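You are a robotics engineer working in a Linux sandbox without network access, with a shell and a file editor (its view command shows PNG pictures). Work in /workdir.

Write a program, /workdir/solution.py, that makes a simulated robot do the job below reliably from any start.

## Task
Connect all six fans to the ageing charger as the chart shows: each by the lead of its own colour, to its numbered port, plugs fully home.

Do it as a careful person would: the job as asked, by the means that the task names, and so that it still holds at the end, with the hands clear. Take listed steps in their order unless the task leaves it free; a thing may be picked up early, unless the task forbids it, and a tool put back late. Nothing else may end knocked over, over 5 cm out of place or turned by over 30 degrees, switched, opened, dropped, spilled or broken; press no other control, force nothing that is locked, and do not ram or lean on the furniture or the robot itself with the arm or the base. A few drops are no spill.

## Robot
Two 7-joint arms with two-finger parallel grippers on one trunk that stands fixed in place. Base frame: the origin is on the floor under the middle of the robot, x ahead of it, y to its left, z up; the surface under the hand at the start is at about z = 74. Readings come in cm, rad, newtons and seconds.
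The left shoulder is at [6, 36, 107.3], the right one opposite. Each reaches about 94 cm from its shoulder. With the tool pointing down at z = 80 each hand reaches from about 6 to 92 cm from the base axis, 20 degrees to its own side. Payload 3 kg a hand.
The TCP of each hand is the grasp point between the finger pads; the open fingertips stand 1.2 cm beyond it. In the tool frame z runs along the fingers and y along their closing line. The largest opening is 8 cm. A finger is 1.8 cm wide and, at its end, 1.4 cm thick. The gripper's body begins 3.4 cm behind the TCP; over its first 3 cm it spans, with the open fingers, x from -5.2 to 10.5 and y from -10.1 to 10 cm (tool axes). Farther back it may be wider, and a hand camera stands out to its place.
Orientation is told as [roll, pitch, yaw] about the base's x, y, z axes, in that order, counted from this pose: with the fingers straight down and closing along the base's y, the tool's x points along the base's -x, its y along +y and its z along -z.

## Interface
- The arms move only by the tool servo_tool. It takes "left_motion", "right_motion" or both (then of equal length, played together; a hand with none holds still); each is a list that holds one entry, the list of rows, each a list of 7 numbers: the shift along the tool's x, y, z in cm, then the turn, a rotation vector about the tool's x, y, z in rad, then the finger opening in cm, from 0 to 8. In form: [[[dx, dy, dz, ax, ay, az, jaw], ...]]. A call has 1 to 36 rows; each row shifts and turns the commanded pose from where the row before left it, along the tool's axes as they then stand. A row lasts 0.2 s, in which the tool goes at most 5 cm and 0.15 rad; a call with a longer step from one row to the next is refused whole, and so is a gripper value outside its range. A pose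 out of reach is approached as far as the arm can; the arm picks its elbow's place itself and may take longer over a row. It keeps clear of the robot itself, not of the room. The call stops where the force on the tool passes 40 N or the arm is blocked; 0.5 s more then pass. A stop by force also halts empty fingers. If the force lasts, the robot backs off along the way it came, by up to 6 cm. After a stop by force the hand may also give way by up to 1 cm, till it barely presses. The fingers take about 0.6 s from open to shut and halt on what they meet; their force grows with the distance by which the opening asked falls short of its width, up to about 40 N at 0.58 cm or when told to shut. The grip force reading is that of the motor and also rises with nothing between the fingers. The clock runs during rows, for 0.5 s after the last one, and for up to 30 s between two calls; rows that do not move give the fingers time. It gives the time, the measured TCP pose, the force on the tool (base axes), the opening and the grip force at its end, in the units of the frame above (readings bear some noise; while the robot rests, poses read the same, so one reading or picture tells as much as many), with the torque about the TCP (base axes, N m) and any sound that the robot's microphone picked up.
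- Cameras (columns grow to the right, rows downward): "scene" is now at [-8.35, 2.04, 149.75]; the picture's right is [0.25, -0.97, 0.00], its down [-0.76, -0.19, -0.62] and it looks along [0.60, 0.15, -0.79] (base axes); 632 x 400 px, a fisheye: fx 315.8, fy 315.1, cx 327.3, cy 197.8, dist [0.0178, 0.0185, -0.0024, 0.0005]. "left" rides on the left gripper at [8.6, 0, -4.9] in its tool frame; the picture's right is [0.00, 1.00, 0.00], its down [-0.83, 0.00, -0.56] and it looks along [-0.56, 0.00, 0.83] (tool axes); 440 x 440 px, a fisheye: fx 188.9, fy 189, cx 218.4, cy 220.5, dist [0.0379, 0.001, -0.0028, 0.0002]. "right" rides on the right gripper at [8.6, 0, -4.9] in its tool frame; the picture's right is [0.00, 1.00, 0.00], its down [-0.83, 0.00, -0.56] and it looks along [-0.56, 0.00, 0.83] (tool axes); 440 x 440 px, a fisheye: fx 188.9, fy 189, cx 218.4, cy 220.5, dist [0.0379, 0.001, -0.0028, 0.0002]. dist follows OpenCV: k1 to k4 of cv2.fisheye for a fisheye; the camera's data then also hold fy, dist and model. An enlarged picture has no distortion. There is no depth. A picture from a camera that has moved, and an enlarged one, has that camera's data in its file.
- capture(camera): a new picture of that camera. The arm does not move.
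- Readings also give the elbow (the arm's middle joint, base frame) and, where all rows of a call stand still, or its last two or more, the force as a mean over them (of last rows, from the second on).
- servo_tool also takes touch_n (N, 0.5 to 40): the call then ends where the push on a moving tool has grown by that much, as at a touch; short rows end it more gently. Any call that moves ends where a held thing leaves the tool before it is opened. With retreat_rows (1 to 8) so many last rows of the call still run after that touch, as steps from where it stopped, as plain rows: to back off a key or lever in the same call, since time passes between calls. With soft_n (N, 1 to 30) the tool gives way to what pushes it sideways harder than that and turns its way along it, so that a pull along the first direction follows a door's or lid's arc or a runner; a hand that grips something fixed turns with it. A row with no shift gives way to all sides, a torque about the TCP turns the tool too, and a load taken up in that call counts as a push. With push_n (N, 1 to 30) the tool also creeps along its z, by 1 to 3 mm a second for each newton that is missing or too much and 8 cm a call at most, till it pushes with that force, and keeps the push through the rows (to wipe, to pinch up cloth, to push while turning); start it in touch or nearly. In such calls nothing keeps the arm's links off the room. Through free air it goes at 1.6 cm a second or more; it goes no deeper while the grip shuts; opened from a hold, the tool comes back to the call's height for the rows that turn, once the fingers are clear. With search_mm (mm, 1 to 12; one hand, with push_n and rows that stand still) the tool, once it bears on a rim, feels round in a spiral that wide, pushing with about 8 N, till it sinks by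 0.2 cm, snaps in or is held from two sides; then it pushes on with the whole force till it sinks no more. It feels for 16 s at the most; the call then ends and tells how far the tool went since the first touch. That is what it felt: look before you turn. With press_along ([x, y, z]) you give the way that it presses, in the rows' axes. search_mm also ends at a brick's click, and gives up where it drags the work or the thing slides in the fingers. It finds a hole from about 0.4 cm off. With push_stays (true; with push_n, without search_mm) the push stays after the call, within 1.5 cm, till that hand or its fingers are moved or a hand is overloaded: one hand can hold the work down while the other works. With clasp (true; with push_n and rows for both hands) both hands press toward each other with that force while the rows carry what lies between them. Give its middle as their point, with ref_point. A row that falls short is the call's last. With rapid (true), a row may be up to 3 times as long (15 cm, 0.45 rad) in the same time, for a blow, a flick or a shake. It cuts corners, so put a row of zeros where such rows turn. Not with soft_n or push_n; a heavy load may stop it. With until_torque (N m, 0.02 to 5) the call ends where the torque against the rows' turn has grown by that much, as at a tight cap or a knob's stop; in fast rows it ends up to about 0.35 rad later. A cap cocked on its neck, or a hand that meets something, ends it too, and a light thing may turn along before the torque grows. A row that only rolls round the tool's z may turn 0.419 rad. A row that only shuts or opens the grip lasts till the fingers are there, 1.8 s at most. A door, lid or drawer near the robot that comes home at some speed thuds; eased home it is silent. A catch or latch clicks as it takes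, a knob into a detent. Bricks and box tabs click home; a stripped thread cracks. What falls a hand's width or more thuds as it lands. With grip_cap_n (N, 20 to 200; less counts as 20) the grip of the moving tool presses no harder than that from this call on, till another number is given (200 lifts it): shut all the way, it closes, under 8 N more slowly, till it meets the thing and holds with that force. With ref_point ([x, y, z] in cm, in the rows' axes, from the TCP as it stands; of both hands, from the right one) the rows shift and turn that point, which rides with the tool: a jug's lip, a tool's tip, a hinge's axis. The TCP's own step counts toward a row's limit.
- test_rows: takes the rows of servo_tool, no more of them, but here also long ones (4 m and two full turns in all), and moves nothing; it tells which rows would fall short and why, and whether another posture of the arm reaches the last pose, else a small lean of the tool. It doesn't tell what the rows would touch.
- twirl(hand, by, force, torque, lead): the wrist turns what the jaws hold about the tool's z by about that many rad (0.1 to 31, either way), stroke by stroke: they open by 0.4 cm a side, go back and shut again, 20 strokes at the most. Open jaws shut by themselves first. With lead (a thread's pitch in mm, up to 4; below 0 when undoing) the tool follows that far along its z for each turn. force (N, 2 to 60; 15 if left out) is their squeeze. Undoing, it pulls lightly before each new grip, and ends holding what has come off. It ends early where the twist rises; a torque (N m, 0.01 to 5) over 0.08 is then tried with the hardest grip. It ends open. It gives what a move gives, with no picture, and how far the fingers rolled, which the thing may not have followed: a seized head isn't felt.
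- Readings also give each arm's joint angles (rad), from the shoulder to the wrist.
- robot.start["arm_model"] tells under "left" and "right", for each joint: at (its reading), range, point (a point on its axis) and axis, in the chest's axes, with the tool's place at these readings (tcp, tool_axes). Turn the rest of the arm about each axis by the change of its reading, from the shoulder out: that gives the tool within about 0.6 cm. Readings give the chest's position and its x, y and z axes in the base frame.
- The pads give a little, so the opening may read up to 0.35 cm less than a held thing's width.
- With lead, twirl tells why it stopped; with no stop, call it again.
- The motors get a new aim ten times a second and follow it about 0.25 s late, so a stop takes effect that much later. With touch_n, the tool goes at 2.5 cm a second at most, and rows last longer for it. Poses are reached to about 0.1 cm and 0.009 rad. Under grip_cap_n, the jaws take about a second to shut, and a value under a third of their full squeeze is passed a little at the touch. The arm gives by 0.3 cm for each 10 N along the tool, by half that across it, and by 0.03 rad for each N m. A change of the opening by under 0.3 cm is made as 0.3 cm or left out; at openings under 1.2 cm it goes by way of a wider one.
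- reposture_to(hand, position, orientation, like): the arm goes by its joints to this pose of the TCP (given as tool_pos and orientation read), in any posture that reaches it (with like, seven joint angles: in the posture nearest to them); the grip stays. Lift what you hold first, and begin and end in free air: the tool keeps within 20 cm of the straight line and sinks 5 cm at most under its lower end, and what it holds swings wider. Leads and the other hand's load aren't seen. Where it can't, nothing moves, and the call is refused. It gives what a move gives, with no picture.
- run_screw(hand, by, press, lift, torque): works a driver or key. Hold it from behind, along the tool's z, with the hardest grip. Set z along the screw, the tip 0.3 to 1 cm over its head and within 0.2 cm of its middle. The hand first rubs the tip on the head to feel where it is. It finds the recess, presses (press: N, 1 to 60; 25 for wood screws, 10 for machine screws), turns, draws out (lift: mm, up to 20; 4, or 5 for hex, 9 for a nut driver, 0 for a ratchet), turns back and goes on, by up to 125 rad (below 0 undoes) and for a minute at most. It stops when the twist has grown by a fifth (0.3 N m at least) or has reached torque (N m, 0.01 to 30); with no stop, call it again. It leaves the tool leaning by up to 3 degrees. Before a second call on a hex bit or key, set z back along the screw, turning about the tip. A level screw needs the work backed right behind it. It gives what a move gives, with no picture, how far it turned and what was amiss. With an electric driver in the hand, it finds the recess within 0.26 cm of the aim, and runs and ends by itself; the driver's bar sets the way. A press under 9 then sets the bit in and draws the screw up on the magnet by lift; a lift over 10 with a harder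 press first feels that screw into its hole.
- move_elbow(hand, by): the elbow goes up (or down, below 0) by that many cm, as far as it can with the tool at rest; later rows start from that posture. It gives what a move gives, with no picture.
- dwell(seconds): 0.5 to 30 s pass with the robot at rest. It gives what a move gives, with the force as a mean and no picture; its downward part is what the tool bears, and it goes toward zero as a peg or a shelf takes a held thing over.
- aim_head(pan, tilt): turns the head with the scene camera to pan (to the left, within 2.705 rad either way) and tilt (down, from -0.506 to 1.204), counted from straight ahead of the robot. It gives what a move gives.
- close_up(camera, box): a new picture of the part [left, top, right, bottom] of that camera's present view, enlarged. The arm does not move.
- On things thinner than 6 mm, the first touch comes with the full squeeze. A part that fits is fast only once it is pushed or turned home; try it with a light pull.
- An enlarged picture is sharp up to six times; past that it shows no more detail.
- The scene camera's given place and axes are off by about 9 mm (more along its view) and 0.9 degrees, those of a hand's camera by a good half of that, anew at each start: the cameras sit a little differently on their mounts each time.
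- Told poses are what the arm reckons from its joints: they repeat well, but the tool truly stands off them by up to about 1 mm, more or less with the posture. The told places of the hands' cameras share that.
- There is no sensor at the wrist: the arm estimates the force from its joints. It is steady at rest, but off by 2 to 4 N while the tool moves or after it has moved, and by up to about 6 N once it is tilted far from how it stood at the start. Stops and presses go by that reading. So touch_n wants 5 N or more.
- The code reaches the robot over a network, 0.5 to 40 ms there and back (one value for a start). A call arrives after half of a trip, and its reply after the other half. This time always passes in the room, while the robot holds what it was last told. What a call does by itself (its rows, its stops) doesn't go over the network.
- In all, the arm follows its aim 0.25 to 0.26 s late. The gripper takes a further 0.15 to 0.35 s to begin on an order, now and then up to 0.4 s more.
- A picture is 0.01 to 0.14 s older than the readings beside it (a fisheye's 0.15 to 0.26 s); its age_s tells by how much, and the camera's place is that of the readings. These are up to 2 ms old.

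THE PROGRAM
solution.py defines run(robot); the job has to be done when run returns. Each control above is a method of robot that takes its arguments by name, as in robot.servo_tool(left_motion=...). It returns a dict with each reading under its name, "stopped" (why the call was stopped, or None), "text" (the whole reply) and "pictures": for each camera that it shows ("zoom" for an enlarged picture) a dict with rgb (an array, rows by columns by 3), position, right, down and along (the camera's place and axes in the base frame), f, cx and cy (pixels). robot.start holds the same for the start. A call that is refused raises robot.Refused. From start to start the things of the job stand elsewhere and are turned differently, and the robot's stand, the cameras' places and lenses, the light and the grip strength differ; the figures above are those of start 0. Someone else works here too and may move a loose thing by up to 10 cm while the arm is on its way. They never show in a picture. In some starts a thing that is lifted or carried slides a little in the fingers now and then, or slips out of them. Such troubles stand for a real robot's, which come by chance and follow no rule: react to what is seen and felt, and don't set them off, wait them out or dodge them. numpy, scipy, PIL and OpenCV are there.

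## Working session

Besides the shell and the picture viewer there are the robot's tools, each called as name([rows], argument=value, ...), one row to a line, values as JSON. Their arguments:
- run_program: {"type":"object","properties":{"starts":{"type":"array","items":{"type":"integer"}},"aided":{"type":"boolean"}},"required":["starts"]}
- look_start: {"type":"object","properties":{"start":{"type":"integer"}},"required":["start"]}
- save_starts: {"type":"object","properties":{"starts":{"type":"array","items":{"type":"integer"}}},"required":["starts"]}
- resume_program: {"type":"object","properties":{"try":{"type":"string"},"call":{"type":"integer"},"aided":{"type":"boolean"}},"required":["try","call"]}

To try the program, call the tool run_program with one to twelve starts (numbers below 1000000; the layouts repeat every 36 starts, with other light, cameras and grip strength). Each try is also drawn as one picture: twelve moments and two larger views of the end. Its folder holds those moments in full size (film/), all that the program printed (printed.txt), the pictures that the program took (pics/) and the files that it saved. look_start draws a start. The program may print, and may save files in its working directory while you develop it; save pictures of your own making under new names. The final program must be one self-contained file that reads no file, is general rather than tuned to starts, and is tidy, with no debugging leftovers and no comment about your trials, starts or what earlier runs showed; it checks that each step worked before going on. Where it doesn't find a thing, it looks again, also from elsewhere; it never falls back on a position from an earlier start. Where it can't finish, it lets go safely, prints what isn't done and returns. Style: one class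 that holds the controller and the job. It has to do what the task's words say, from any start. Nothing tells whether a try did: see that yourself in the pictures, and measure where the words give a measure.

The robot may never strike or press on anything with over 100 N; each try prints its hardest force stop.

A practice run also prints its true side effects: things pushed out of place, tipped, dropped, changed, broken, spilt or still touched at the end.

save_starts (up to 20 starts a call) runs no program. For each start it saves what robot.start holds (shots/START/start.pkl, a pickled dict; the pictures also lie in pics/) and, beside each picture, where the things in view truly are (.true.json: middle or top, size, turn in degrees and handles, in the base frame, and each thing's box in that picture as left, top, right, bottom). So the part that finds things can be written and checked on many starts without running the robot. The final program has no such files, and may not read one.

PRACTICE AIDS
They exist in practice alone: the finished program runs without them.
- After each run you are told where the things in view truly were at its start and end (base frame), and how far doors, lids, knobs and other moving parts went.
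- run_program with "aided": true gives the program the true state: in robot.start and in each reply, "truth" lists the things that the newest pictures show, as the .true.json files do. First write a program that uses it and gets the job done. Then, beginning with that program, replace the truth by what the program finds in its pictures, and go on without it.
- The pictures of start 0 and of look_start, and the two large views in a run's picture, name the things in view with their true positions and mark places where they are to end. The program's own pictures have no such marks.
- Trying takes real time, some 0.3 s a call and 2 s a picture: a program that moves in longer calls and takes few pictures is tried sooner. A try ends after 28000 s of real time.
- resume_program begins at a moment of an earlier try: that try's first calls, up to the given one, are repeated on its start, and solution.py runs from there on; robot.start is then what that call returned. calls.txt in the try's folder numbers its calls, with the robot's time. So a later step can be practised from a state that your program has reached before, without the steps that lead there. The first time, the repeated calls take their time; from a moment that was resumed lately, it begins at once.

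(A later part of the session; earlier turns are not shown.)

```bash
cd /workdir && ls runs | tail -8 && grep -E "=====|step|push|seat|pressing|held|mouth" runs/028_start14/notes.txt | cut -c1-170 | head -150
```

```text
027_start12
027_start14
027_start16
027_start17
028_start11
028_start14
028_start16
028_start17
40 #29 ===== ('pink', 'narrow') 139.49 138.71
65 #47 held 1.0 1.07 [ 1.239  0.012 -0.983] [ 0.    -0.014 -0.009] prior [ 1.213 -0.001 -1.004] [ 0.     0.001 -0.001]
65 #47 mouth [0.   0.02 0.01]
68 #49 step -0.4 [-0.455 -0.031 -0.025] 0.005 [-1.7 -0.3 -0.7] False
70 #50 step -0.15 [-0.365 -0.032 -0.023] 0.0 [-5.2  0.4 -1.4] False
71 #51 step 0.1 [-0.214  0.067 -0.051] 0.0 [-10.9  -0.9  -0.8] False
72 #52 step 0.35 [-0.114  0.006 -0.07 ] 0.002 [-13.3   0.9   0.4] False
73 #53 step 0.6 [ 0.214 -0.027  0.075] 0.0 [-8.8  1.9 -1.6] True
73 #53 push [np.float64(0.21502256831677774), np.float64(13.300247667409023)] [ 0.214 -0.027  0.075] [-8.8  1.9 -1.6] snap
76 #56 ===== ('white', 'narrow') 139.49 131.41
96 #72 held 1.0 1.07 [ 0.403  0.033 -1.195] [ 0.004 -0.035 -0.001] prior [ 0.433  0.    -1.221] [ 0.    -0.003  0.   ]
96 #72 mouth [0.   0.04 0.01]
100 #74 step -0.4 [-0.489 -0.06  -0.052] 0.005 [-2.3  0.1 -0.8] False
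101 #75 step -0.15 [-0.38   0.01  -0.028] 0.002 [-4.3 -0.8 -1. ] False
102 #76 step 0.1 [-0.33   0.01  -0.026] 0.002 [-8.6 -0.1 -1.7] False
103 #77 step 0.35 [-0.17   0.    -0.031] 0.002 [-12.6  -0.3   0. ] False
104 #78 step 0.6 [ 0.19  -0.    -0.028] -0.002 [-8.5 -0.9  0.7] True
104 #78 push [np.float64(0.18910098397230582), np.float64(12.599916796616304)] [ 0.19  -0.    -0.028] [-8.5 -0.9  0.7] snap
108 #81 ===== ('green', 'narrow') 139.49 130.91
129 #97 held 1.0 1.11 [ 0.764  0.032 -0.928] [-0.001 -0.004  0.   ] prior [ 0.791  0.    -0.927] [ 0.    -0.002  0.   ]
129 #97 mouth [0.   0.01 0.02]
132 #99 step -0.4 [-0.612 -0.113 -0.004] -0.002 [-1.3 -1.3 -1.7] False
134 #100 step -0.15 [-0.452  0.047  0.017] 0.008 [-3.2  1.1 -1.7] False
135 #101 step 0.1 [-0.352  0.097 -0.073] 0.001 [-8.3 -0.1  0.3] False
136 #102 step 0.35 [-0.242  0.067 -0.052] -0.001 [-9.9  1.2 -1.1] False
137 #103 step 0.6 [-0.132  0.037 -0.042] 0.008 [-13.5  -0.2   0.2] False
138 #104 step 0.85 [0.198 0.007 0.06 ] -0.003 [-11.1   0.5  -1.7] True
138 #104 push [np.float64(0.19805973408507163), np.float64(13.499944337183514)] [0.198 0.007 0.06 ] [-11.1   0.5  -1.7] snap
142 #107 ===== ('green', 'wide') 139.41 124.49
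162 #123 held 1.0 1.52 [ 1.129  0.025 -0.903] [ 0.003 -0.003 -0.   ] prior [ 1.105  0.    -0.906] [ 0. -0.  0.]
162 #123 mouth [0.   0.   0.03]
165 #125 step -0.65 [-0.868 -0.053  0.076] -0.001 [ 0.1  0.5 -0.2] False
167 #126 step -0.4 [-0.668 -0.003  0.036] -0.003 [-3.3 -0.3  1.5] False
168 #127 step -0.15 [-0.588  0.037  0.077] 0.006 [-6.9  0.3  2.9] False
169 #128 step 0.1 [-0.438  0.037 -0.003] -0.001 [-12.1  -0.3   4.1] False
170 #129 step 0.35 [-0.328  0.018 -0.083] 0.004 [-16.1   0.3   4.2] False
171 #130 step 0.6 [ 0.082  0.008 -0.122] -0.001 [-8.5  0.4  0. ] True
171 #130 push [np.float64(0.08173599350200791), np.float64(16.10008211225459)] [ 0.082  0.008 -0.122] [-8.5  0.4  0. ] snap
175 #133 ===== ('blue', 'narrow') 139.4 127.49
199 #150 held 1.0 1.07 [ 0.727 -0.049 -0.948] [ 0.    -0.005  0.   ] prior [ 0.743  0.    -0.954] [0.    0.001 0.   ]
199 #150 mouth [-0.   -0.02 -0.01]
203 #152 step -0.4 [-0.477 -0.07   0.044] 0.004 [-6.4  0.1 -0.1] False
204 #153 step -0.15 [-0.387 -0.05   0.014] -0.001 [-10.2  -0.1   0.8] False
205 #154 step 0.1 [-0.247 -0.04   0.005] 0.0 [-13.4   0.1   2.5] False
206 #155 step 0.35 [0.133 0.001 0.006] -0.005 [-10.5  -1.3   1.8] True
207 #156 step 0.6 [ 0.153 -0.009  0.027] 0.002 [-17.   -0.1   4.5] True
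207 #156 push [np.float64(0.15321271107972856), np.float64(16.999891687591738)] [ 0.153 -0.009  0.027] [-17.   -0.1   4.5] snap
211 #159 ===== ('blue', 'wide') 129.5 139.61
232 #175 held 1.0 1.52 [ 1.813 -0.047 -0.88 ] [-0.001 -0.009  0.011] prior [ 1.751 -0.002 -0.901] [ 0.    -0.001 -0.002]
232 #175 mouth [-0.   -0.03  0.02]
235 #177 step -0.65 [-0.666 -0.082  0.05 ] -0.002 [-3.6  0.7  0.4] False
237 #178 step -0.4 [-0.587 -0.061  0.06 ] -0.0 [-7.5 -0.8  0.3] False
238 #179 step -0.15 [-0.426 -0.039 -0.028] 0.003 [-10.6  -0.4   1.7] False
239 #180 step 0.1 [-0.336 -0.028 -0.007] 0.005 [-14.4  -0.7   1.8] False
240 #181 step 0.35 [ 0.033 -0.004 -0.014] 0.001 [-8.2 -0.5  0.5] True
241 #182 step 0.6 [ 0.094 -0.013 -0.063] 0.003 [-12.4   0.5   1.6] True
241 #182 push [np.float64(0.09331532611456901), np.float64(14.399293945557968)] [ 0.094 -0.013 -0.063] [-12.4   0.5   1.6] snap
246 #186 ===== ('yellow', 'narrow') 122.61 139.6
272 #207 held 0.947 1.07 [ 0.732 -0.069 -0.934] [ 0.001 -0.02   0.001] prior [ 0.764  0.    -0.965] [0.    0.005 0.   ]
272 #207 mouth [ 0.    0.   -0.01]
276 #209 step -0.4 [-0.463 -0.122  0.213] 0.002 [-8.1  1.6  2.5] False
277 #210 step -0.15 [-0.313 -0.091  0.176] -0.001 [-12.2   0.9   7.4] False
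278 #211 step 0.1 [-0.192 -0.081  0.128] -0.003 [-14.5   0.5   8.9] False
280 #212 step 0.35 [ 0.149 -0.051  0.115] -0.006 [-11.5  -0.6  10. ] True
281 #213 step 0.6 [ 0.179 -0.061  0.096] -0.001 [-20.    0.5  14.7] True
281 #213 push [np.float64(0.15079688953571396), np.float64(20.00048923026636)] [ 0.179 -0.061  0.096] [-20.    0.5  14.7] snap
284 #216 ===== ('white', 'wide') 127.69 139.6
309 #233 held 0.929 1.52 [ 1.83   0.037 -0.89 ] [-0.003 -0.041 -0.016] prior [ 1.849 -0.001 -0.938] [ 0.    -0.002 -0.001]
309 #233 mouth [0.   0.02 0.02]
312 #235 step -0.65 [-0.837  0.003  0.1  ] -0.004 [-1.4 -0.1 -0.3] False
314 #236 step -0.4 [-0.668 -0.02  -0.123] 0.006 [-5.9  0.1  1.5] False
315 #237 step -0.15 [-0.559 -0.042 -0.108] 0.003 [-7.2 -0.1  0.2] False
316 #238 step 0.1 [-0.439 -0.014 -0.103] 0.006 [-12.6  -2.4   1.4] False
317 #239 step 0.35 [-0.389  0.016 -0.101] 0.001 [-15.8  -2.8   0.5] False
319 #240 step 0.6 [ 0.018 -0.    -0.015] 0.003 [-9.6 -1.7 -3.8] True
319 #240 push [np.float64(0.017464107720004042), np.float64(15.79922730536226)] [ 0.018 -0.    -0.015] [-9.6 -1.7 -3.8] snap
324 #244 ===== ('purple', 'narrow') 139.51 129.9
344 #260 held 1.0 1.07 [ 0.756  0.03  -0.933] [-0.002 -0.016  0.   ] prior [ 0.783  0.    -0.947] [ 0. -0.  0.]
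344 #260 mouth [0.   0.04 0.01]
348 #262 step -0.4 [-0.485  0.067  0.125] 0.004 [-2.5  0.1 -1.3] False
349 #263 step -0.15 [-0.354  0.037  0.097] -0.002 [-7.4  1.   2.5] False
350 #264 step 0.1 [-0.204  0.017  0.069] -0.004 [-10.4   2.5   5.4] False
352 #265 step 0.35 [ 0.167 -0.003  0.045] -0.006 [-6.8  1.4  6. ] True
353 #266 step 0.6 [ 0.216 -0.012  0.076] 0.007 [-14.3  -0.4   8.6] True
353 #266 push [np.float64(0.21752327338556762), np.float64(14.29988915720116)] [ 0.216 -0.012  0.076] [-14.3  -0.4   8.6] snap
356 #269 ===== ('purple', 'wide') 139.51 130.99
376 #285 held 1.0 1.52 [ 1.156  0.053 -0.907] [ 0.    -0.014 -0.   ] prior [ 1.069  0.    -0.922] [ 0.    -0.005  0.   ]
376 #285 mouth [0.   0.04 0.01]
379 #287 step -0.65 [-0.779  0.119  0.095] 0.0 [-0.5  1.1 -1.6] False
380 #288 step -0.4 [-0.559  0.019  0.098] 0.0 [-5.7  2.3  1.4] False
382 #289 step -0.15 [-0.519  0.059  0.098] 0.002 [-10.7   1.3   2.3] False
383 #290 step 0.1 [-0.347  0.029 -0.049] 0.002 [-14.    3.    4.5] False
384 #291 step 0.35 [ 0.023 -0.021 -0.074] -0.005 [-8.6  0.4  1.8] True
385 #292 step 0.6 [ 0.123  0.009 -0.053] 0.005 [-12.8   1.9   2.5] True
385 #292 push [np.float64(0.1221079836534604), np.float64(14.000826711255959)] [ 0.123  0.009 -0.053] [-12.8   1.9   2.5] snap
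389 #295 ===== ('yellow', 'wide') 139.51 130.58
417 #317 held 1.0 1.52 [ 1.837  0.031 -0.894] [ 0.001 -0.013  0.02 ] prior [ 1.809  0.001 -0.908] [ 0.    -0.001  0.001]
417 #317 mouth [0.   0.01 0.03]
420 #319 step -0.65 [-0.761  0.07   0.167] 0.002 [-3.3  1.6 -0.6] False
422 #320 step -0.4 [-0.618  0.033  0.039] 0.003 [-5.8  0.9  1.6] False
423 #321 step -0.15 [-0.486  0.036 -0.129] -0.004 [-9.1  1.4  0.6] False
424 #322 step 0.1 [-0.417  0.048 -0.078] 0.003 [-12.3   3.4  -0.6] False
425 #323 step 0.35 [-0.087  0.014 -0.044] 0.004 [-8.6  3.3 -2.5] True
426 #324 step 0.6 [ 0.064  0.007 -0.072] -0.001 [-11.4   2.8  -1. ] True
426 #324 push [np.float64(0.06302438465879394), np.float64(12.300937075022508)] [ 0.064  0.007 -0.072] [-11.4   2.8  -1. ] snap
431 #328 ===== ('pink', 'wide') 139.51 130.82
468 #357 ===== ('pink', 'wide') 139.51 134.5
488 #373 held 1.0 1.52 [ 1.823  0.015 -0.887] [ 0.002 -0.015  0.003] prior [ 1.797  0.    -0.903] [ 0. -0.  0.]
488 #373 mouth [0.   0.02 0.01]
492 #375 step -0.65 [-0.773  0.082  0.033] 0.002 [-3.1  2.2 -0.3] False
493 #376 step -0.4 [-0.653  0.013  0.034] 0.002 [-7.2  2.5 -0.8] False
494 #377 step -0.15 [-0.502  0.044 -0.053] -0.003 [-10.1   1.8   1.8] False
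495 #378 step 0.1 [-0.402  0.024 -0.022] 0.004 [-13.    1.7   0.5] False
496 #379 step 0.35 [-0.052  0.015 -0.017] 0.004 [-9.7  1.1 -0.9] True
498 #380 step 0.6 [ 0.078 -0.004 -0.015] 0.005 [-15.    1.5   0.2] True
498 #380 push [np.float64(0.07780470503907808), np.float64(15.000413051480495)] [ 0.078 -0.004 -0.015] [-15.    1.5   0.2] snap
511 #389 seat ('blue', 'narrow') 1.0 [ 0.078  0.03  -0.062] [ 0.08  -0.019 -0.   ]
511 #389 seat ('yellow', 'narrow') 1.0 [ 0.042  0.01  -0.098] [ 0.005  0.007 -0.004]
511 #389 seat ('green', 'narrow') 1.0 [-0.117 -0.046 -0.058] [-0.003 -0.003 -0.007]
521 #394 seat ('white', 'wide') 1.0 [ 0.021  0.04  -0.03 ] [-0.006 -0.012 -0.024]
521 #394 seat ('green', 'wide') 0.97 [0.025 0.035 0.037] [-0.012 -0.025 -0.042]
521 #394 seat ('blue', 'wide') 1.0 [ 0.009  0.042 -0.07 ] [-0.012  0.021 -0.064]
525 #398 seat ('pink', 'wide') 1.0 [ 0.067  0.005 -0.097] [-0.008  0.02   0.004]
525 #398 seat ('purple', 'wide') 1.0 [ 0.023 -0.007  0.02 ] [ 0.053 -0.016  0.055]
525 #398 seat ('yellow', 'wide') 1.0 [ 0.034  0.007 -0.002] [-0.024 -0.007 -0.03 ]
530 #402 seat ('pink', 'narrow') 1.0 [ 0.033  0.109 -0.002] [-0.024  0.002 -0.008]
530 #402 seat ('white', 'narrow') 1.0 [ 0.015  0.08  -0.023] [-0.01  -0.027 -0.004]
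530 #402 seat ('purple', 'narrow') 1.0 [0.033 0.045 0.041] [ 0.039 -0.055 -0.021]
```

```bash
cd /workdir && ls runs/028_start14 runs/028_start14/film | head -50; cat runs/028_start14/printed.txt; ls runs/028_start14/pics | tail -5
```

```text
runs/028_start14:
calls.txt
film
film.png
log.pkl
notes.txt
pics
printed.txt
solution.py

runs/028_start14/film:
00_0s.png
01_18s.png
02_56s.png
03_81s.png
04_105s.png
05_134s.png
06_188s.png
07_233s.png
08_290s.png
09_362s.png
10_497s.png
11_532s.png
All six fans are connected as the chart shows.
seated 12 attempts 13 real 844
448_zoom.png
450_scene.json
450_scene.png
451_zoom.json
451_zoom.png
```

```bash
cd /workdir && cat mv.py && python3 mv.py runs/028_start14 800 2 387 389
```

```text
# mv.py run size cols call,call,... | tagprefix[:slice]
import sys,pickle,numpy as np,cv2,glob,os
from PIL import Image
run,size,cols,sel=sys.argv[1],int(sys.argv[2]),int(sys.argv[3]),sys.argv[4]
if '_' not in run: run=sorted(glob.glob(f'runs/*_start{run}'))[-1][5:]
calls=[l.split() for l in open(f'runs/{run}/calls.txt')]
pics=sorted(glob.glob(f'runs/{run}/pics/*.png'),key=lambda f:int(os.path.basename(f).split('_')[0]))
pics=[f for f in pics if not os.path.basename(f).startswith('000')]
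shots=[int(c[0]) for c in calls if c[3] in('close_up','capture')]
by=dict(zip(shots[-len(pics):],pics))
want=[]
for s in sel.split(','):
    if '-' in s: a,b=map(int,s.split('-')); want+=[c for c in by if a<=c<=b]
    else: want.append(max(c for c in by if c<=int(s)))
ims=[]
for c in want:
    im=np.array(Image.open(by[c]).convert('RGB')); k=size/max(im.shape[:2])
    im=cv2.resize(im,None,fx=k,fy=k,interpolation=cv2.INTER_AREA if k<1 else cv2.INTER_CUBIC)
    cv2.putText(im,str(c),(4,14),0,0.5,(255,255,0),1,cv2.LINE_AA); ims.append(im)
from dev import montage
montage(ims,'tmp/m.png',cols=cols); print(run,want,len(shots),len(pics))Traceback (most recent call last):
  File "/workdir/mv.py", line 6, in <module>
    calls=[l.split() for l in open(f'runs/{run}/calls.txt')]
                              ~~~~^^^^^^^^^^^^^^^^^^^^^^^^^
FileNotFoundError: [Errno 2] No such file or directory: 'runs/runs/028_start14/calls.txt'
```

View /workdir/tmp/m.png

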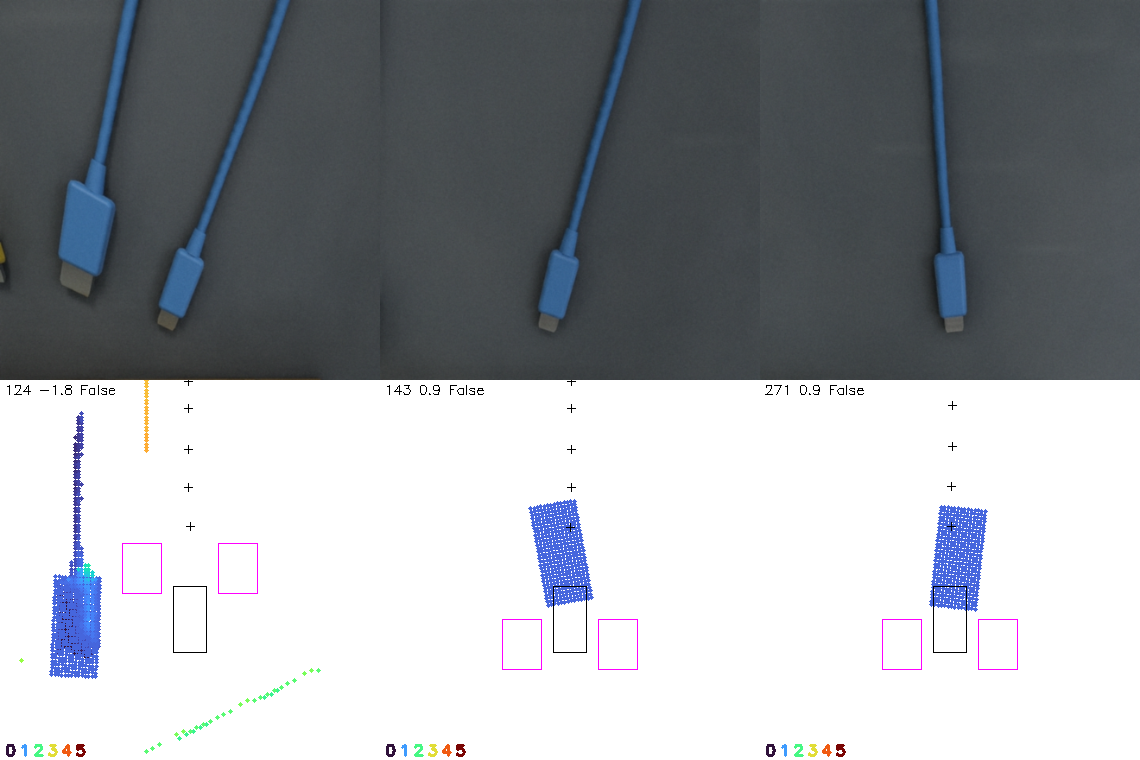

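```bash
cd /workdir && python3 mv.py 028_start14 800 2 387,389
```

```text
028_start14 [387, 389] 90 90
```

View /workdir/tmp/m.png

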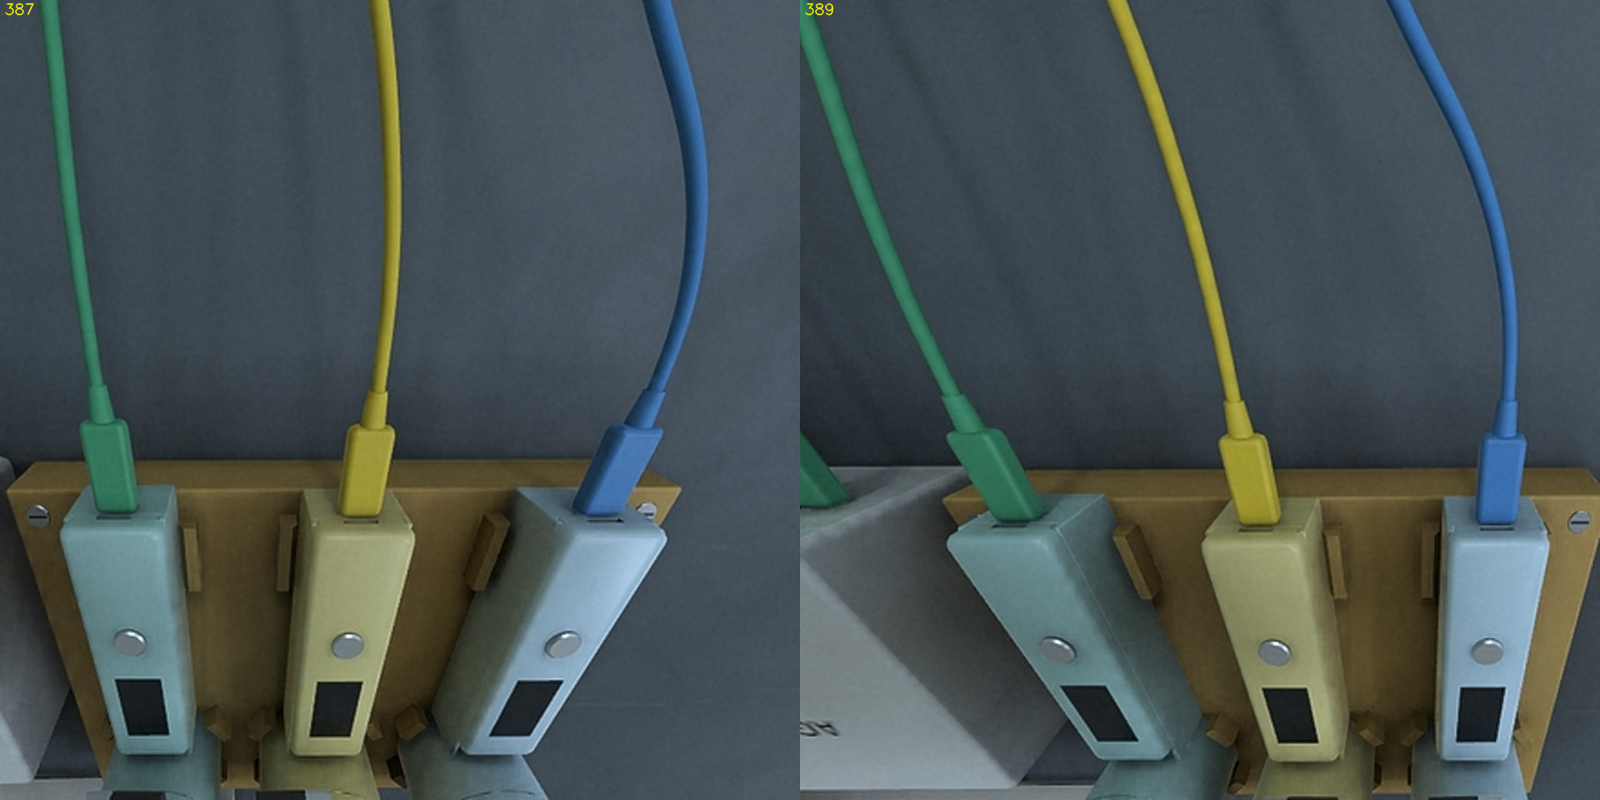

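run_program(starts=[36,37,39,46,48,49])

```text
start 36: the program ran to its end; ended at 560 s after 419 calls; force stops 0; side effects: none; picture: runs/029_start36/film.png
truly, at the start (base frame, cm): blue charge lead middle [46.4, 25.7, 74.2]; blue wide plug middle [60.2, 24.0, 74.4], turned -89.0 degrees; blue narrow plug middle [60.1, 28.0, 74.4], turned -89.0 degrees; yellow charge lead middle [46.9, 14.4, 74.2]; yellow wide plug middle [60.6, 11.9, 74.4], turned -92.0 degrees; yellow narrow plug middle [60.7, 15.9, 74.4], turned -92.0 degrees; green charge lead middle [44.9, -6.9, 74.3]; green wide plug middle [58.5, -1.9, 74.4], turned -66.0 degrees; green narrow plug middle [54.9, 1.6, 74.4], turned -70.0 degrees; purple charge lead middle [45.9, -8.0, 74.3]; purple wide plug middle [59.6, -7.9, 74.4], turned -85.0 degrees; purple narrow plug middle [59.4, -11.4, 74.4], turned -97.0 degrees; white charge lead middle [49.9, -28.9, 74.2]; white wide plug middle [60.7, -20.1, 74.4], turned -57.0 degrees; white narrow plug middle [62.8, -23.5, 74.4], turned -57.0 degrees; pink charge lead middle [42.7, -33.3, 74.4]
truly, at the end (base frame, cm): blue charge lead middle [54.6, 13.7, 76.1]; blue wide plug middle [66.7, 1.5, 78.0], turned -92.0 degrees; blue narrow plug middle [66.9, 25.5, 79.0], turned -90.0 degrees; yellow charge lead middle [54.6, 7.1, 76.0]; yellow wide plug middle [66.7, -4.6, 78.0], turned -86.0 degrees; yellow narrow plug middle [66.9, 18.5, 79.0], turned -90.0 degrees; green charge lead middle [54.3, 4.4, 75.8]; green wide plug middle [66.7, 4.6, 77.9], turned -93.0 degrees; green narrow plug middle [66.9, 11.5, 79.0], turned -90.0 degrees; purple charge lead middle [55.6, -8.4, 75.9]; purple wide plug middle [66.7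, -10.6, 78.0], turned -88.0 degrees; purple narrow plug middle [66.9, -17.5, 79.0], turned -90.0 degrees; white charge lead middle [54.6, -13.5, 76.0]; white wide plug middle [66.7, -1.5, 78.0], turned -91.0 degrees; white narrow plug middle [66.9, -24.5, 79.0], turned -90.0 degrees; pink charge lead middle [54.7, -19.8, 76.2]
All six fans are connected as the chart shows.
seated 12 attempts 13 real 905

start 37: the program ran to its end; ended at 636 s after 468 calls; force stops 0; side effects: none; picture: runs/029_start37/film.png
truly, at the start (base frame, cm): blue charge lead middle [45.4, 10.7, 74.2]; blue wide plug middle [58.8, 14.0, 74.4], turned -67.0 degrees; blue narrow plug middle [57.5, 17.9, 74.4], turned -67.0 degrees; yellow charge lead middle [43.9, 3.1, 74.2]; yellow wide plug middle [58.0, 2.6, 74.4], turned -86.0 degrees; yellow narrow plug middle [57.1, 6.6, 74.4], turned -85.0 degrees; green charge lead middle [47.1, -7.1, 74.2]; green wide plug middle [60.9, -5.3, 74.4], turned -74.0 degrees; green narrow plug middle [59.7, -1.4, 74.4], turned -74.0 degrees; purple charge lead middle [48.5, -11.5, 74.3]; purple wide plug middle [62.1, -14.1, 74.4], turned -114.0 degrees; purple narrow plug middle [60.4, -17.7, 74.4], turned -114.0 degrees; white charge lead middle [38.6, -14.1, 74.2]; white wide plug middle [52.5, -13.7, 74.4], turned -97.0 degrees; white narrow plug middle [52.0, -17.6, 74.4], turned -97.0 degrees; pink charge lead middle [43.8, -31.9, 74.2]
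truly, at the end (base frame, cm): blue charge lead middle [54.6, 8.8, 76.2]; blue wide plug middle [66.7, -3.5, 78.0], turned -90.0 degrees; blue narrow plug middle [66.9, 20.5, 79.0], turned -90.0 degrees; yellow charge lead middle [54.6, 1.8, 76.1]; yellow wide plug middle [66.7, -9.5, 78.0], turned -89.0 degrees; yellow narrow plug middle [66.8, 13.4, 79.0], turned -90.0 degrees; green charge lead middle [53.4, 2.6, 75.7]; green wide plug middle [66.7, -0.5, 78.0], turned -90.0 degrees; green narrow plug middle [66.7, 6.5, 79.0], turned -90.0 degrees; purple charge lead middle [53.7, -19.9, 75.8]; purple wide plug middle [66.8, -15.5, 78.0], turned -90.0 degrees; purple narrow plug middle [66.9, -22.4, 79.0], turned -90.0 degrees; white charge lead middle [54.8, -18.7, 76.2]; white wide plug middle [66.8, -6.5, 78.0], turned -90.0 degrees; white narrow plug middle [66.9, -29.4, 79.0], turned -90.0 degrees; pink charge lead middle [54.7, -24.8, 76.2]
All six fans are connected as the chart shows.
seated 12 attempts 13 real 933

start 39: the program ran to its end; ended at 583 s after 431 calls; force stops 0; side effects: none; picture: runs/029_start39/film.png
truly, at the start (base frame, cm): blue charge lead middle [56.6, 19.9, 74.2]; blue wide plug middle [69.0, 13.4, 74.4], turned -109.0 degrees; blue narrow plug middle [70.3, 17.2, 74.4], turned -109.0 degrees; yellow charge lead middle [51.3, 1.5, 74.2]; yellow wide plug middle [65.1, -0.4, 74.4], turned -90.0 degrees; yellow narrow plug middle [65.1, 3.6, 74.4], turned -90.0 degrees; green charge lead middle [58.2, -10.5, 74.2]; green wide plug middle [72.1, -9.7, 74.4], turned -79.0 degrees; green narrow plug middle [71.2, -5.8, 74.4], turned -77.0 degrees; purple charge lead middle [56.9, -13.9, 74.3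]; purple wide plug middle [70.5, -13.6, 74.4], turned -100.0 degrees; purple narrow plug middle [70.5, -17.6, 74.4], turned -100.0 degrees; white charge lead middle [59.2, -30.3, 74.2]; white wide plug middle [70.9, -22.9, 74.4], turned -61.0 degrees; white narrow plug middle [72.6, -26.5, 74.4], turned -62.0 degrees; pink charge lead middle [48.2, -35.5, 74.2]
truly, at the end (base frame, cm): blue charge lead middle [64.6, 3.9, 76.2]; blue wide plug middle [76.7, -8.4, 78.0], turned -92.0 degrees; blue narrow plug middle [76.9, 15.5, 79.0], turned -90.0 degrees; yellow charge lead middle [64.6, -3.0, 76.1]; yellow wide plug middle [76.7, -14.6, 78.0], turned -87.0 degrees; yellow narrow plug middle [76.9, 8.4, 79.0], turned -90.0 degrees; green charge lead middle [63.4, -1.8, 75.7]; green wide plug middle [76.7, -5.4, 78.0], turned -94.0 degrees; green narrow plug middle [76.9, 1.6, 79.0], turned -90.0 degrees; purple charge lead middle [63.4, -23.9, 76.0]; purple wide plug middle [76.7, -20.5, 78.0], turned -90.0 degrees; purple narrow plug middle [76.9, -27.5, 79.0], turned -90.0 degrees; white charge lead middle [64.7, -24.7, 76.3]; white wide plug middle [76.7, -11.5, 78.0], turned -90.0 degrees; white narrow plug middle [76.9, -34.4, 79.0], turned -90.0 degrees; pink charge lead middle [64.8, -28.1, 76.0]
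All six fans are connected as the chart shows.
seated 12 attempts 12 real 890

start 46: the program ran to its end; ended at 1500 s after 1128 calls; force stops 1, the hardest at 42 N; side effects: none; picture: runs/029_start46/film.png
truly, at the start (base frame, cm): blue charge lead middle [45.5, 21.7, 74.2]; blue wide plug middle [57.1, 13.9, 74.4], turned -116.0 degrees; blue narrow plug middle [58.8, 17.5, 74.4], turned -116.0 degrees; yellow charge lead middle [43.0, 8.3, 74.2]; yellow wide plug middle [56.7, 5.7, 74.4], turned -92.0 degrees; yellow narrow plug middle [56.8, 9.7, 74.4], turned -92.0 degrees; green charge lead middle [44.1, -1.9, 74.3]; green wide plug middle [58.2, -2.3, 74.4], turned -86.0 degrees; green narrow plug middle [57.3, 1.4, 74.4], turned -74.0 degrees; purple charge lead middle [45.0, -8.1, 74.2]; purple wide plug middle [58.2, -9.9, 74.4], turned -93.0 degrees; purple narrow plug middle [57.9, -13.7, 74.4], turned -101.0 degrees; white charge lead middle [44.2, -27.1, 74.2]; white wide plug middle [55.1, -18.4, 74.4], turned -60.0 degrees; white narrow plug middle [57.1, -21.8, 74.4], turned -60.0 degrees; pink charge lead middle [45.5, -41.6, 74.2]
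truly, at the end (base frame, cm): blue charge lead middle [49.9, 9.2, 76.3]; blue wide plug middle [61.7, -3.6, 78.0], turned -86.0 degrees; blue narrow plug middle [61.9, 20.5, 79.0], turned -90.0 degrees; yellow charge lead middle [50.3, 3.5, 76.3]; yellow wide plug middle [61.7, -9.4, 77.9], turned -93.0 degrees; yellow narrow plug middle [61.9, 13.4, 79.0], turned -88.0 degrees; green charge lead middle [47.4, -0.3, 76.2]; green wide plug middle [61.7, -0.5, 78.0], turned 90.0 degrees; green narrow plug middle [54.4, -5.4, 76.0], turned -20.0 degrees; purple charge lead middle [57.5, -10.9, 76.5]; purple wide plug middle [61.7, -15.5, 78.0], turned -90.0 degrees; purple narrow plug middle [61.8, -22.4, 79.0], turned -91.0 degrees; white charge lead middle [50.0, -17.8, 75.8]; white wide plug middle [61.7, -6.6, 78.0], turned -86.0 degrees; white narrow plug middle [61.8, -29.5, 79.0], turned -90.0 degrees; pink charge lead middle [52.7, -24.4, 76.6]
Not done: the green lead is not fully home in its fan.
seated 11 attempts 33 real 2023

start 48: the program ran to its end; ended at 1136 s after 831 calls; force stops 0; side effects: none; picture: runs/029_start48/film.png
truly, at the start (base frame, cm): blue charge lead middle [42.9, 23.6, 74.3]; blue wide plug middle [56.9, 25.1, 74.4], turned -75.0 degrees; blue narrow plug middle [55.4, 29.1, 74.4], turned -81.0 degrees; yellow charge lead middle [44.1, 23.3, 74.2]; yellow wide plug middle [54.8, 14.1, 74.4], turned -121.0 degrees; yellow narrow plug middle [56.7, 17.7, 74.4], turned -122.0 degrees; green charge lead middle [46.1, 4.9, 74.2]; green wide plug middle [60.0, 4.5, 74.4], turned -83.0 degrees; green narrow plug middle [59.5, 8.5, 74.4], turned -83.0 degrees; purple charge lead middle [49.8, -7.7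, 74.2]; purple wide plug middle [63.2, -4.2, 74.4], turned -84.0 degrees; purple narrow plug middle [63.6, -8.2, 74.4], turned -84.0 degrees; white charge lead middle [48.0, -22.5, 74.3]; white wide plug middle [59.4, -14.5, 74.4], turned -68.0 degrees; white narrow plug middle [61.0, -17.8, 74.4], turned -69.0 degrees; pink charge lead middle [46.6, -20.9, 74.3]
truly, at the end (base frame, cm): blue charge lead middle [54.7, 18.2, 75.9]; blue wide plug middle [66.7, 6.5, 78.0], turned -91.0 degrees; blue narrow plug middle [66.9, 30.6, 79.0], turned -90.0 degrees; yellow charge lead middle [54.5, 12.0, 75.9]; yellow wide plug middle [66.7, 0.4, 78.0], turned -88.0 degrees; yellow narrow plug middle [66.8, 23.4, 79.0], turned -89.0 degrees; green charge lead middle [54.0, 10.1, 75.7]; green wide plug middle [66.7, 9.5, 78.0], turned -90.0 degrees; green narrow plug middle [66.9, 16.5, 79.0], turned -90.0 degrees; purple charge lead middle [53.6, -10.3, 75.7]; purple wide plug middle [66.7, -5.5, 78.0], turned -90.0 degrees; purple narrow plug middle [66.9, -12.4, 79.0], turned -90.0 degrees; white charge lead middle [54.8, -10.0, 76.2]; white wide plug middle [66.7, 3.5, 78.0], turned -90.0 degrees; white narrow plug middle [66.9, -19.5, 79.0], turned -89.0 degrees; pink charge lead middle [56.1, -19.8, 75.8]
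Not done: the pink lead is not fully home in the charger.
seated 11 attempts 30 real 1514

start 49: the program ran to its end; ended at 594 s after 442 calls; force stops 0; side effects: none; picture: runs/029_start49/film.png
truly, at the start (base frame, cm): blue charge lead middle [58.4, 37.6, 74.2]; blue wide plug middle [69.7, 29.4, 74.4], turned -118.0 degrees; blue narrow plug middle [71.5, 32.9, 74.4], turned -118.0 degrees; yellow charge lead middle [51.6, 15.9, 74.2]; yellow wide plug middle [65.6, 16.0, 74.4], turned -81.0 degrees; yellow narrow plug middle [64.9, 19.9, 74.4], turned -81.0 degrees; green charge lead middle [57.4, 10.0, 74.2]; green wide plug middle [69.4, 7.8, 74.4], turned -120.0 degrees; green narrow plug middle [71.4, 11.3, 74.4], turned -120.0 degrees; purple charge lead middle [54.1, -4.9, 74.2]; purple wide plug middle [67.7, -2.0, 74.4], turned -86.0 degrees; purple narrow plug middle [67.9, -6.0, 74.4], turned -86.0 degrees; white charge lead middle [54.1, -18.2, 74.4]; white wide plug middle [66.6, -11.7, 74.4], turned -69.0 degrees; white narrow plug middle [67.5, -15.6, 74.4], turned -72.0 degrees; pink charge lead middle [51.1, -19.0, 74.2]
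truly, at the end (base frame, cm): blue charge lead middle [64.6, 18.9, 76.1]; blue wide plug middle [76.7, 6.5, 78.0], turned -93.0 degrees; blue narrow plug middle [76.9, 30.5, 79.0], turned -90.0 degrees; yellow charge lead middle [64.5, 12.1, 76.1]; yellow wide plug middle [76.7, 0.5, 78.0], turned -91.0 degrees; yellow narrow plug middle [76.9, 23.5, 79.0], turned -90.0 degrees; green charge lead middle [63.7, 11.4, 75.8]; green wide plug middle [76.7, 9.6, 78.0], turned -94.0 degrees; green narrow plug middle [76.9, 16.5, 79.0], turned -90.0 degrees; purple charge lead middle [63.5, -9.1, 75.8]; purple wide plug middle [76.7, -5.5, 78.0], turned -89.0 degrees; purple narrow plug middle [76.9, -12.5, 79.0], turned -90.0 degrees; white charge lead middle [64.6, -8.6, 76.1]; white wide plug middle [76.7, 3.6, 78.1], turned -93.0 degrees; white narrow plug middle [76.9, -19.5, 79.0], turned -90.0 degrees; pink charge lead middle [68.0, -17.3, 76.9]
All six fans are connected as the chart shows.
seated 12 attempts 14 real 967
```

```bash
cd /workdir && python3 brief.py 46 48 2>&1 | cut -c1-330
```

```text
## 029_start46
#108 purple W R s1.00 @-4.4 -1.8 0.4 rpy 0.0 0.0 -0.2 | g 0.2 -1.4 0.1 w1.52 | h s0.97 1.51 -0.92 rpy 0.01 -0.01 -0.01 | p -0.73 -0.73 6N FAIL | h s1.00 1.53 -1.00 rpy 0.01 0.06 -0.01 | p -0.78 -0.78 10N FAIL | h s1.00 1.55 -1.00 rpy 0.00 0.06 -0.01 | p 0.10 0.11 12N ok
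#150 blue N L s0.99 @-4.1 25.6 0.4 rpy 0.1 0.0 -0.4 | g 2.1 -1.8 0.1 INDIRECT anchor -22 34 18 w1.08 | lay -8.8 31.8 -0.2
#272 green W L s1.00 @-4.1 4.7 0.4 rpy 0.0 0.0 1.2 | g 4.2 -7.0 0.2 INDIRECT skew-0.7 anchor -18 -4 18 entry -0.5 0.0 w0.19 | lay -15.0 6.5 -0.2 [#294 stop row 10 touch 7]
#297 green W [#300 heard pop] [#306 heard thud] 
     #318 seat purple w s1.00 -0.12 0.07 -0.12 0.06 -0.26
#329 white W R s0.89 @-7.9 -10.4 0.4 rpy -0.1 0.0 0.5 | g -0.0 -1.8 0.1 w1.52 | h s1.00 1.70 -0.89 rpy 0.00 -0.01 0.01 | p -0.57 -0.57 6N FAIL | h s1.00 1.71 -0.95 rpy 0.00 0.04 0.01 | p -0.82 -0.82 5N FAIL | h s0.97 1.72 -0.95 rpy 0.00 0.04 0.01 | p -0.72 -0.72 5N FAIL | lay -9.4 -11.3 0.5
#373 white W R s0.89 @-8.3 -10.3 0.4 rpy 0.0 0.0 0.5 | g 2.0 -0.5 0.1 INDIRECT anchor -24 -21 18 w1.52 | lay -11.6 -8.1 0.8 [#390 stop row 10 touch 7]
#393 white W R s0.83 @-11.6 -7.6 0.4 rpy -0.0 0.0 0.8 | g -0.0 -1.8 0.1 w1.52 | h s0.94 1.76 -0.90 rpy 0.00 -0.01 0.02 [#417 stop row 4 ( LIMIT None] | p -0.44 -0.03 28N FAIL [press whiw 0.08 snap]
#431 pink W R s0.93 @-3.8 -30.6 0.4 rpy -0.1 0.0 -0.0 | g 3.3 -4.0 0.1 INDIRECT anchor -22 -35 18 entry 0.5 -1.0 down 0.01 -0.02 0.21 w0.19 unhook-4.5 | lay -11.2 -27.4 0.4 [#454 stop row 1 ( right hand): the held thing left the tool; the comm]
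#457 pink W R s0.84 @-5.7 -31.0 0.9 rpy -1.5 0.1 -0.3 | g 2.4 -1.2 0.3 INDIRECT anchor -22 -24 18 tangled entry 0.0 0.0 [#477 stop row 3 ( touch 7] down -0.02 -0.07 1.22
#480 pink W R s0.87 @-5.6 -31.0 0.8 rpy 1.5 0.0 -0.3 | g 3.2 -3.0 0.5 INDIRECT anchor -22 -24 18 tangled entry -0.0 0.0 w0.19 | lay -10.0 -40.5 -0.4
#504 pink W R s1.00 @-6.8 -41.9 0.6 rpy 0.0 0.2 -0.4 | g -0.0 -1.8 0.6 down 0.01 -0.12 -0.01 w1.52 | h s1.00 1.80 -0.87 rpy -0.00 -0.02 0.01 | p -0.87 -0.87 17N FAIL | h s1.00 1.80 -0.87 rpy -0.00 -0.02 0.01 | p -0.37 -0.14 31N FAIL [press pinw 0.08 snap]
#551 purple N R s0.99 @-28.0 16.9 0.4 rpy -0.0 -0.0 -1.9 | g 4.3 -7.0 0.1 INDIRECT skew-1.3 anchor -20 22 10 down 0.04 -0.07 0.21
#568 purple N R s0.95 @-29.6 18.9 0.3 rpy -0.1 -0.0 -2.3 | g 4.0 -5.0 0.1 INDIRECT skew-0.8 anchor -20 22 11 w0.25 | lay -27.6 17.0 0.3
#590 purple N R s0.95 @-23.1 20.5 1.0 rpy 1.0 -0.0 0.3 | g 2.1 -1.2 0.4 INDIRECT anchor -20 17 15 tangled w0.65 | lay -11.7 3.8 -1.0
#610 green N
#618 green N R s0.95 @-13.4 16.2 1.5 rpy 0.0 -0.3 -0.1 | g 1.5 -0.1 1.2 skew0.3 entry 0.0 1.0 [#636 stop row 4 ( touch 7] down 0.09 0.10 0.58
#639 green N R s0.94 @-12.8 15.4 1.7 rpy 0.0 -0.3 -0.0 | g 2.8 0.9 1.7 INDIRECT anchor -16 16 3 entry -1.0 1.0
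#693 green N
#733 green N
#740 green W [#747 fell short left [ 0.24 0.233 -0.382] [0.008 0.006 0.009] [ 1. -1.6 0.1]]
#753 green N L s0.66 @-8.9 36.0 0.9 rpy -0.1 -0.1 0.8 | g 1.1 -1.2 0.6 skew-0.3 w0.78 | lay -9.7 35.1 0.5 [#769 stop row 9 ( touch 7]
#779 green N L s0.68 @-8.6 35.7 1.2 rpy 1.1 0.0 0.5 | g 3.2 -3.0 0.7 INDIRECT anchor -18 22 18 tangled w0.19 | lay -9.8 40.4 0.6
#831 green N [#1114 fell short right [-0.239 -0.438 -0.14 ] [-0.002 0.004 -0.001] [ 0.5 1.1 -0.]
## 029_start48
#264 blue W L s0.95 @-6.5 24.4 0.5 rpy -0.0 0.1 0.5 | g 2.7 -1.2 0.4 INDIRECT skew-0.3 anchor -24 24 18 entry 0.0 0.0 w1.48 | lay -8.1 31.7 0.2 [#290 stop row 10 touch 7]
#293 blue W L s1.00 @-7.0 31.9 0.6 rpy -0.0 0.2 0.6 | g 0.9 -1.8 0.7 skew-0.1 entry -0.0 -0.0 w1.48 | h s1.00 1.50 -0.92 rpy 0.00 -0.07 0.09 | lay -8.2 31.0 0.5 [#317 stop row 10 touch 7]
#320 blue W L s0.99 @-6.4 31.9 0.6 rpy 0.0 0.2 0.7 | g 2.6 -0.5 0.4 INDIRECT skew-0.3 anchor -22 22 18 w1.51 | lay -10.5 36.6 0.6 [#337 stop row 10 touch 7]
#400 pink W R s0.87 @-7.1 -26.3 0.4 rpy -0.0 0.0 -1.1 | g 3.3 -1.2 0.1 INDIRECT skew0.6 anchor -25 -19 18 entry -0.0 0.5 w0.42 unhook-3.8 | lay -11.0 -29.3 -0.0
#430 pink W R s0.97 @-7.0 -30.6 0.4 rpy -0.0 0.0 -1.2 | g  INDIRECT
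#440 pink W R s0.96 @-7.0 -30.6 0.4 rpy -0.0 0.0 -1.2 | g  INDIRECT
#448 pink W R s0.97 @-7.0 -30.6 0.5 rpy -0.0 0.0 -1.2 | g  INDIRECT
#456 pink W R s0.97 @-7.1 -30.6 0.4 rpy -0.0 0.0 -1.2 | g  INDIRECT
#464 pink W R s0.95 @-7.0 -30.6 0.5 rpy 0.0 0.0 -1.2 | g  INDIRECT
#472 pink W R s0.96 @-7.0 -30.6 0.5 rpy -0.0 0.0 -1.2 | g  INDIRECT
#480 pink W R s0.94 @-7.0 -30.6 0.4 rpy -0.0 0.0 -1.2 | g  INDIRECT
#488 pink W R s0.95 @-7.1 -30.6 0.5 rpy -0.0 0.0 -1.2 | g  INDIRECT
#496 pink W R s0.90 @-7.1 -30.6 0.5 rpy -0.0 0.0 -1.2 | g  INDIRECT
#504 pink W [#506 fell short right [ 0.103 -0.088 -0.531] [ 0.001 0.002 -0.006] [ 1.1 1.3 -0.] R s0.93 @-7.0 -30.6 0.5 rpy 0.0 0.0 -1.2 | g  INDIRECT
#513 pink W R s0.96 @-7.1 -30.6 0.5 rpy -0.0 0.0 -1.2 | g  INDIRECT
#521 pink W R s0.94 @-7.1 -30.6 0.5 rpy 0.0 0.0 -1.2 | g  INDIRECT
#529 pink W R s0.96 @-7.0 -30.6 0.5 rpy -0.0 0.0 -1.2 | g  INDIRECT
#537 pink W R s0.94 @-7.1 -30.6 0.5 rpy -0.0 0.0 -1.2 | g  INDIRECT
#545 pink W R s0.94 @-7.1 -30.6 0.5 rpy -0.0 0.0 -1.2 | g  INDIRECT 
     #571 seat pink n s0.90 -0.16 -0.04 0.04 0.07 0.07 [press grew 0.02] [press pinn 0.15] 
     #606 seat green n s1.00 -0.15 0.02 0.05 0.01 -0.01 [press gren 0.08] [#672 fell short right [ 0.17 -0.59 -0.07] [0. 0.002 0.009] [-0.4 1.7 1. ]] [press blun 0.02] [#811 fell short right [ 0.28 -0.46 0.04] [-0.002 0.003 0.009] [0. 0.7 1. ]]
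```

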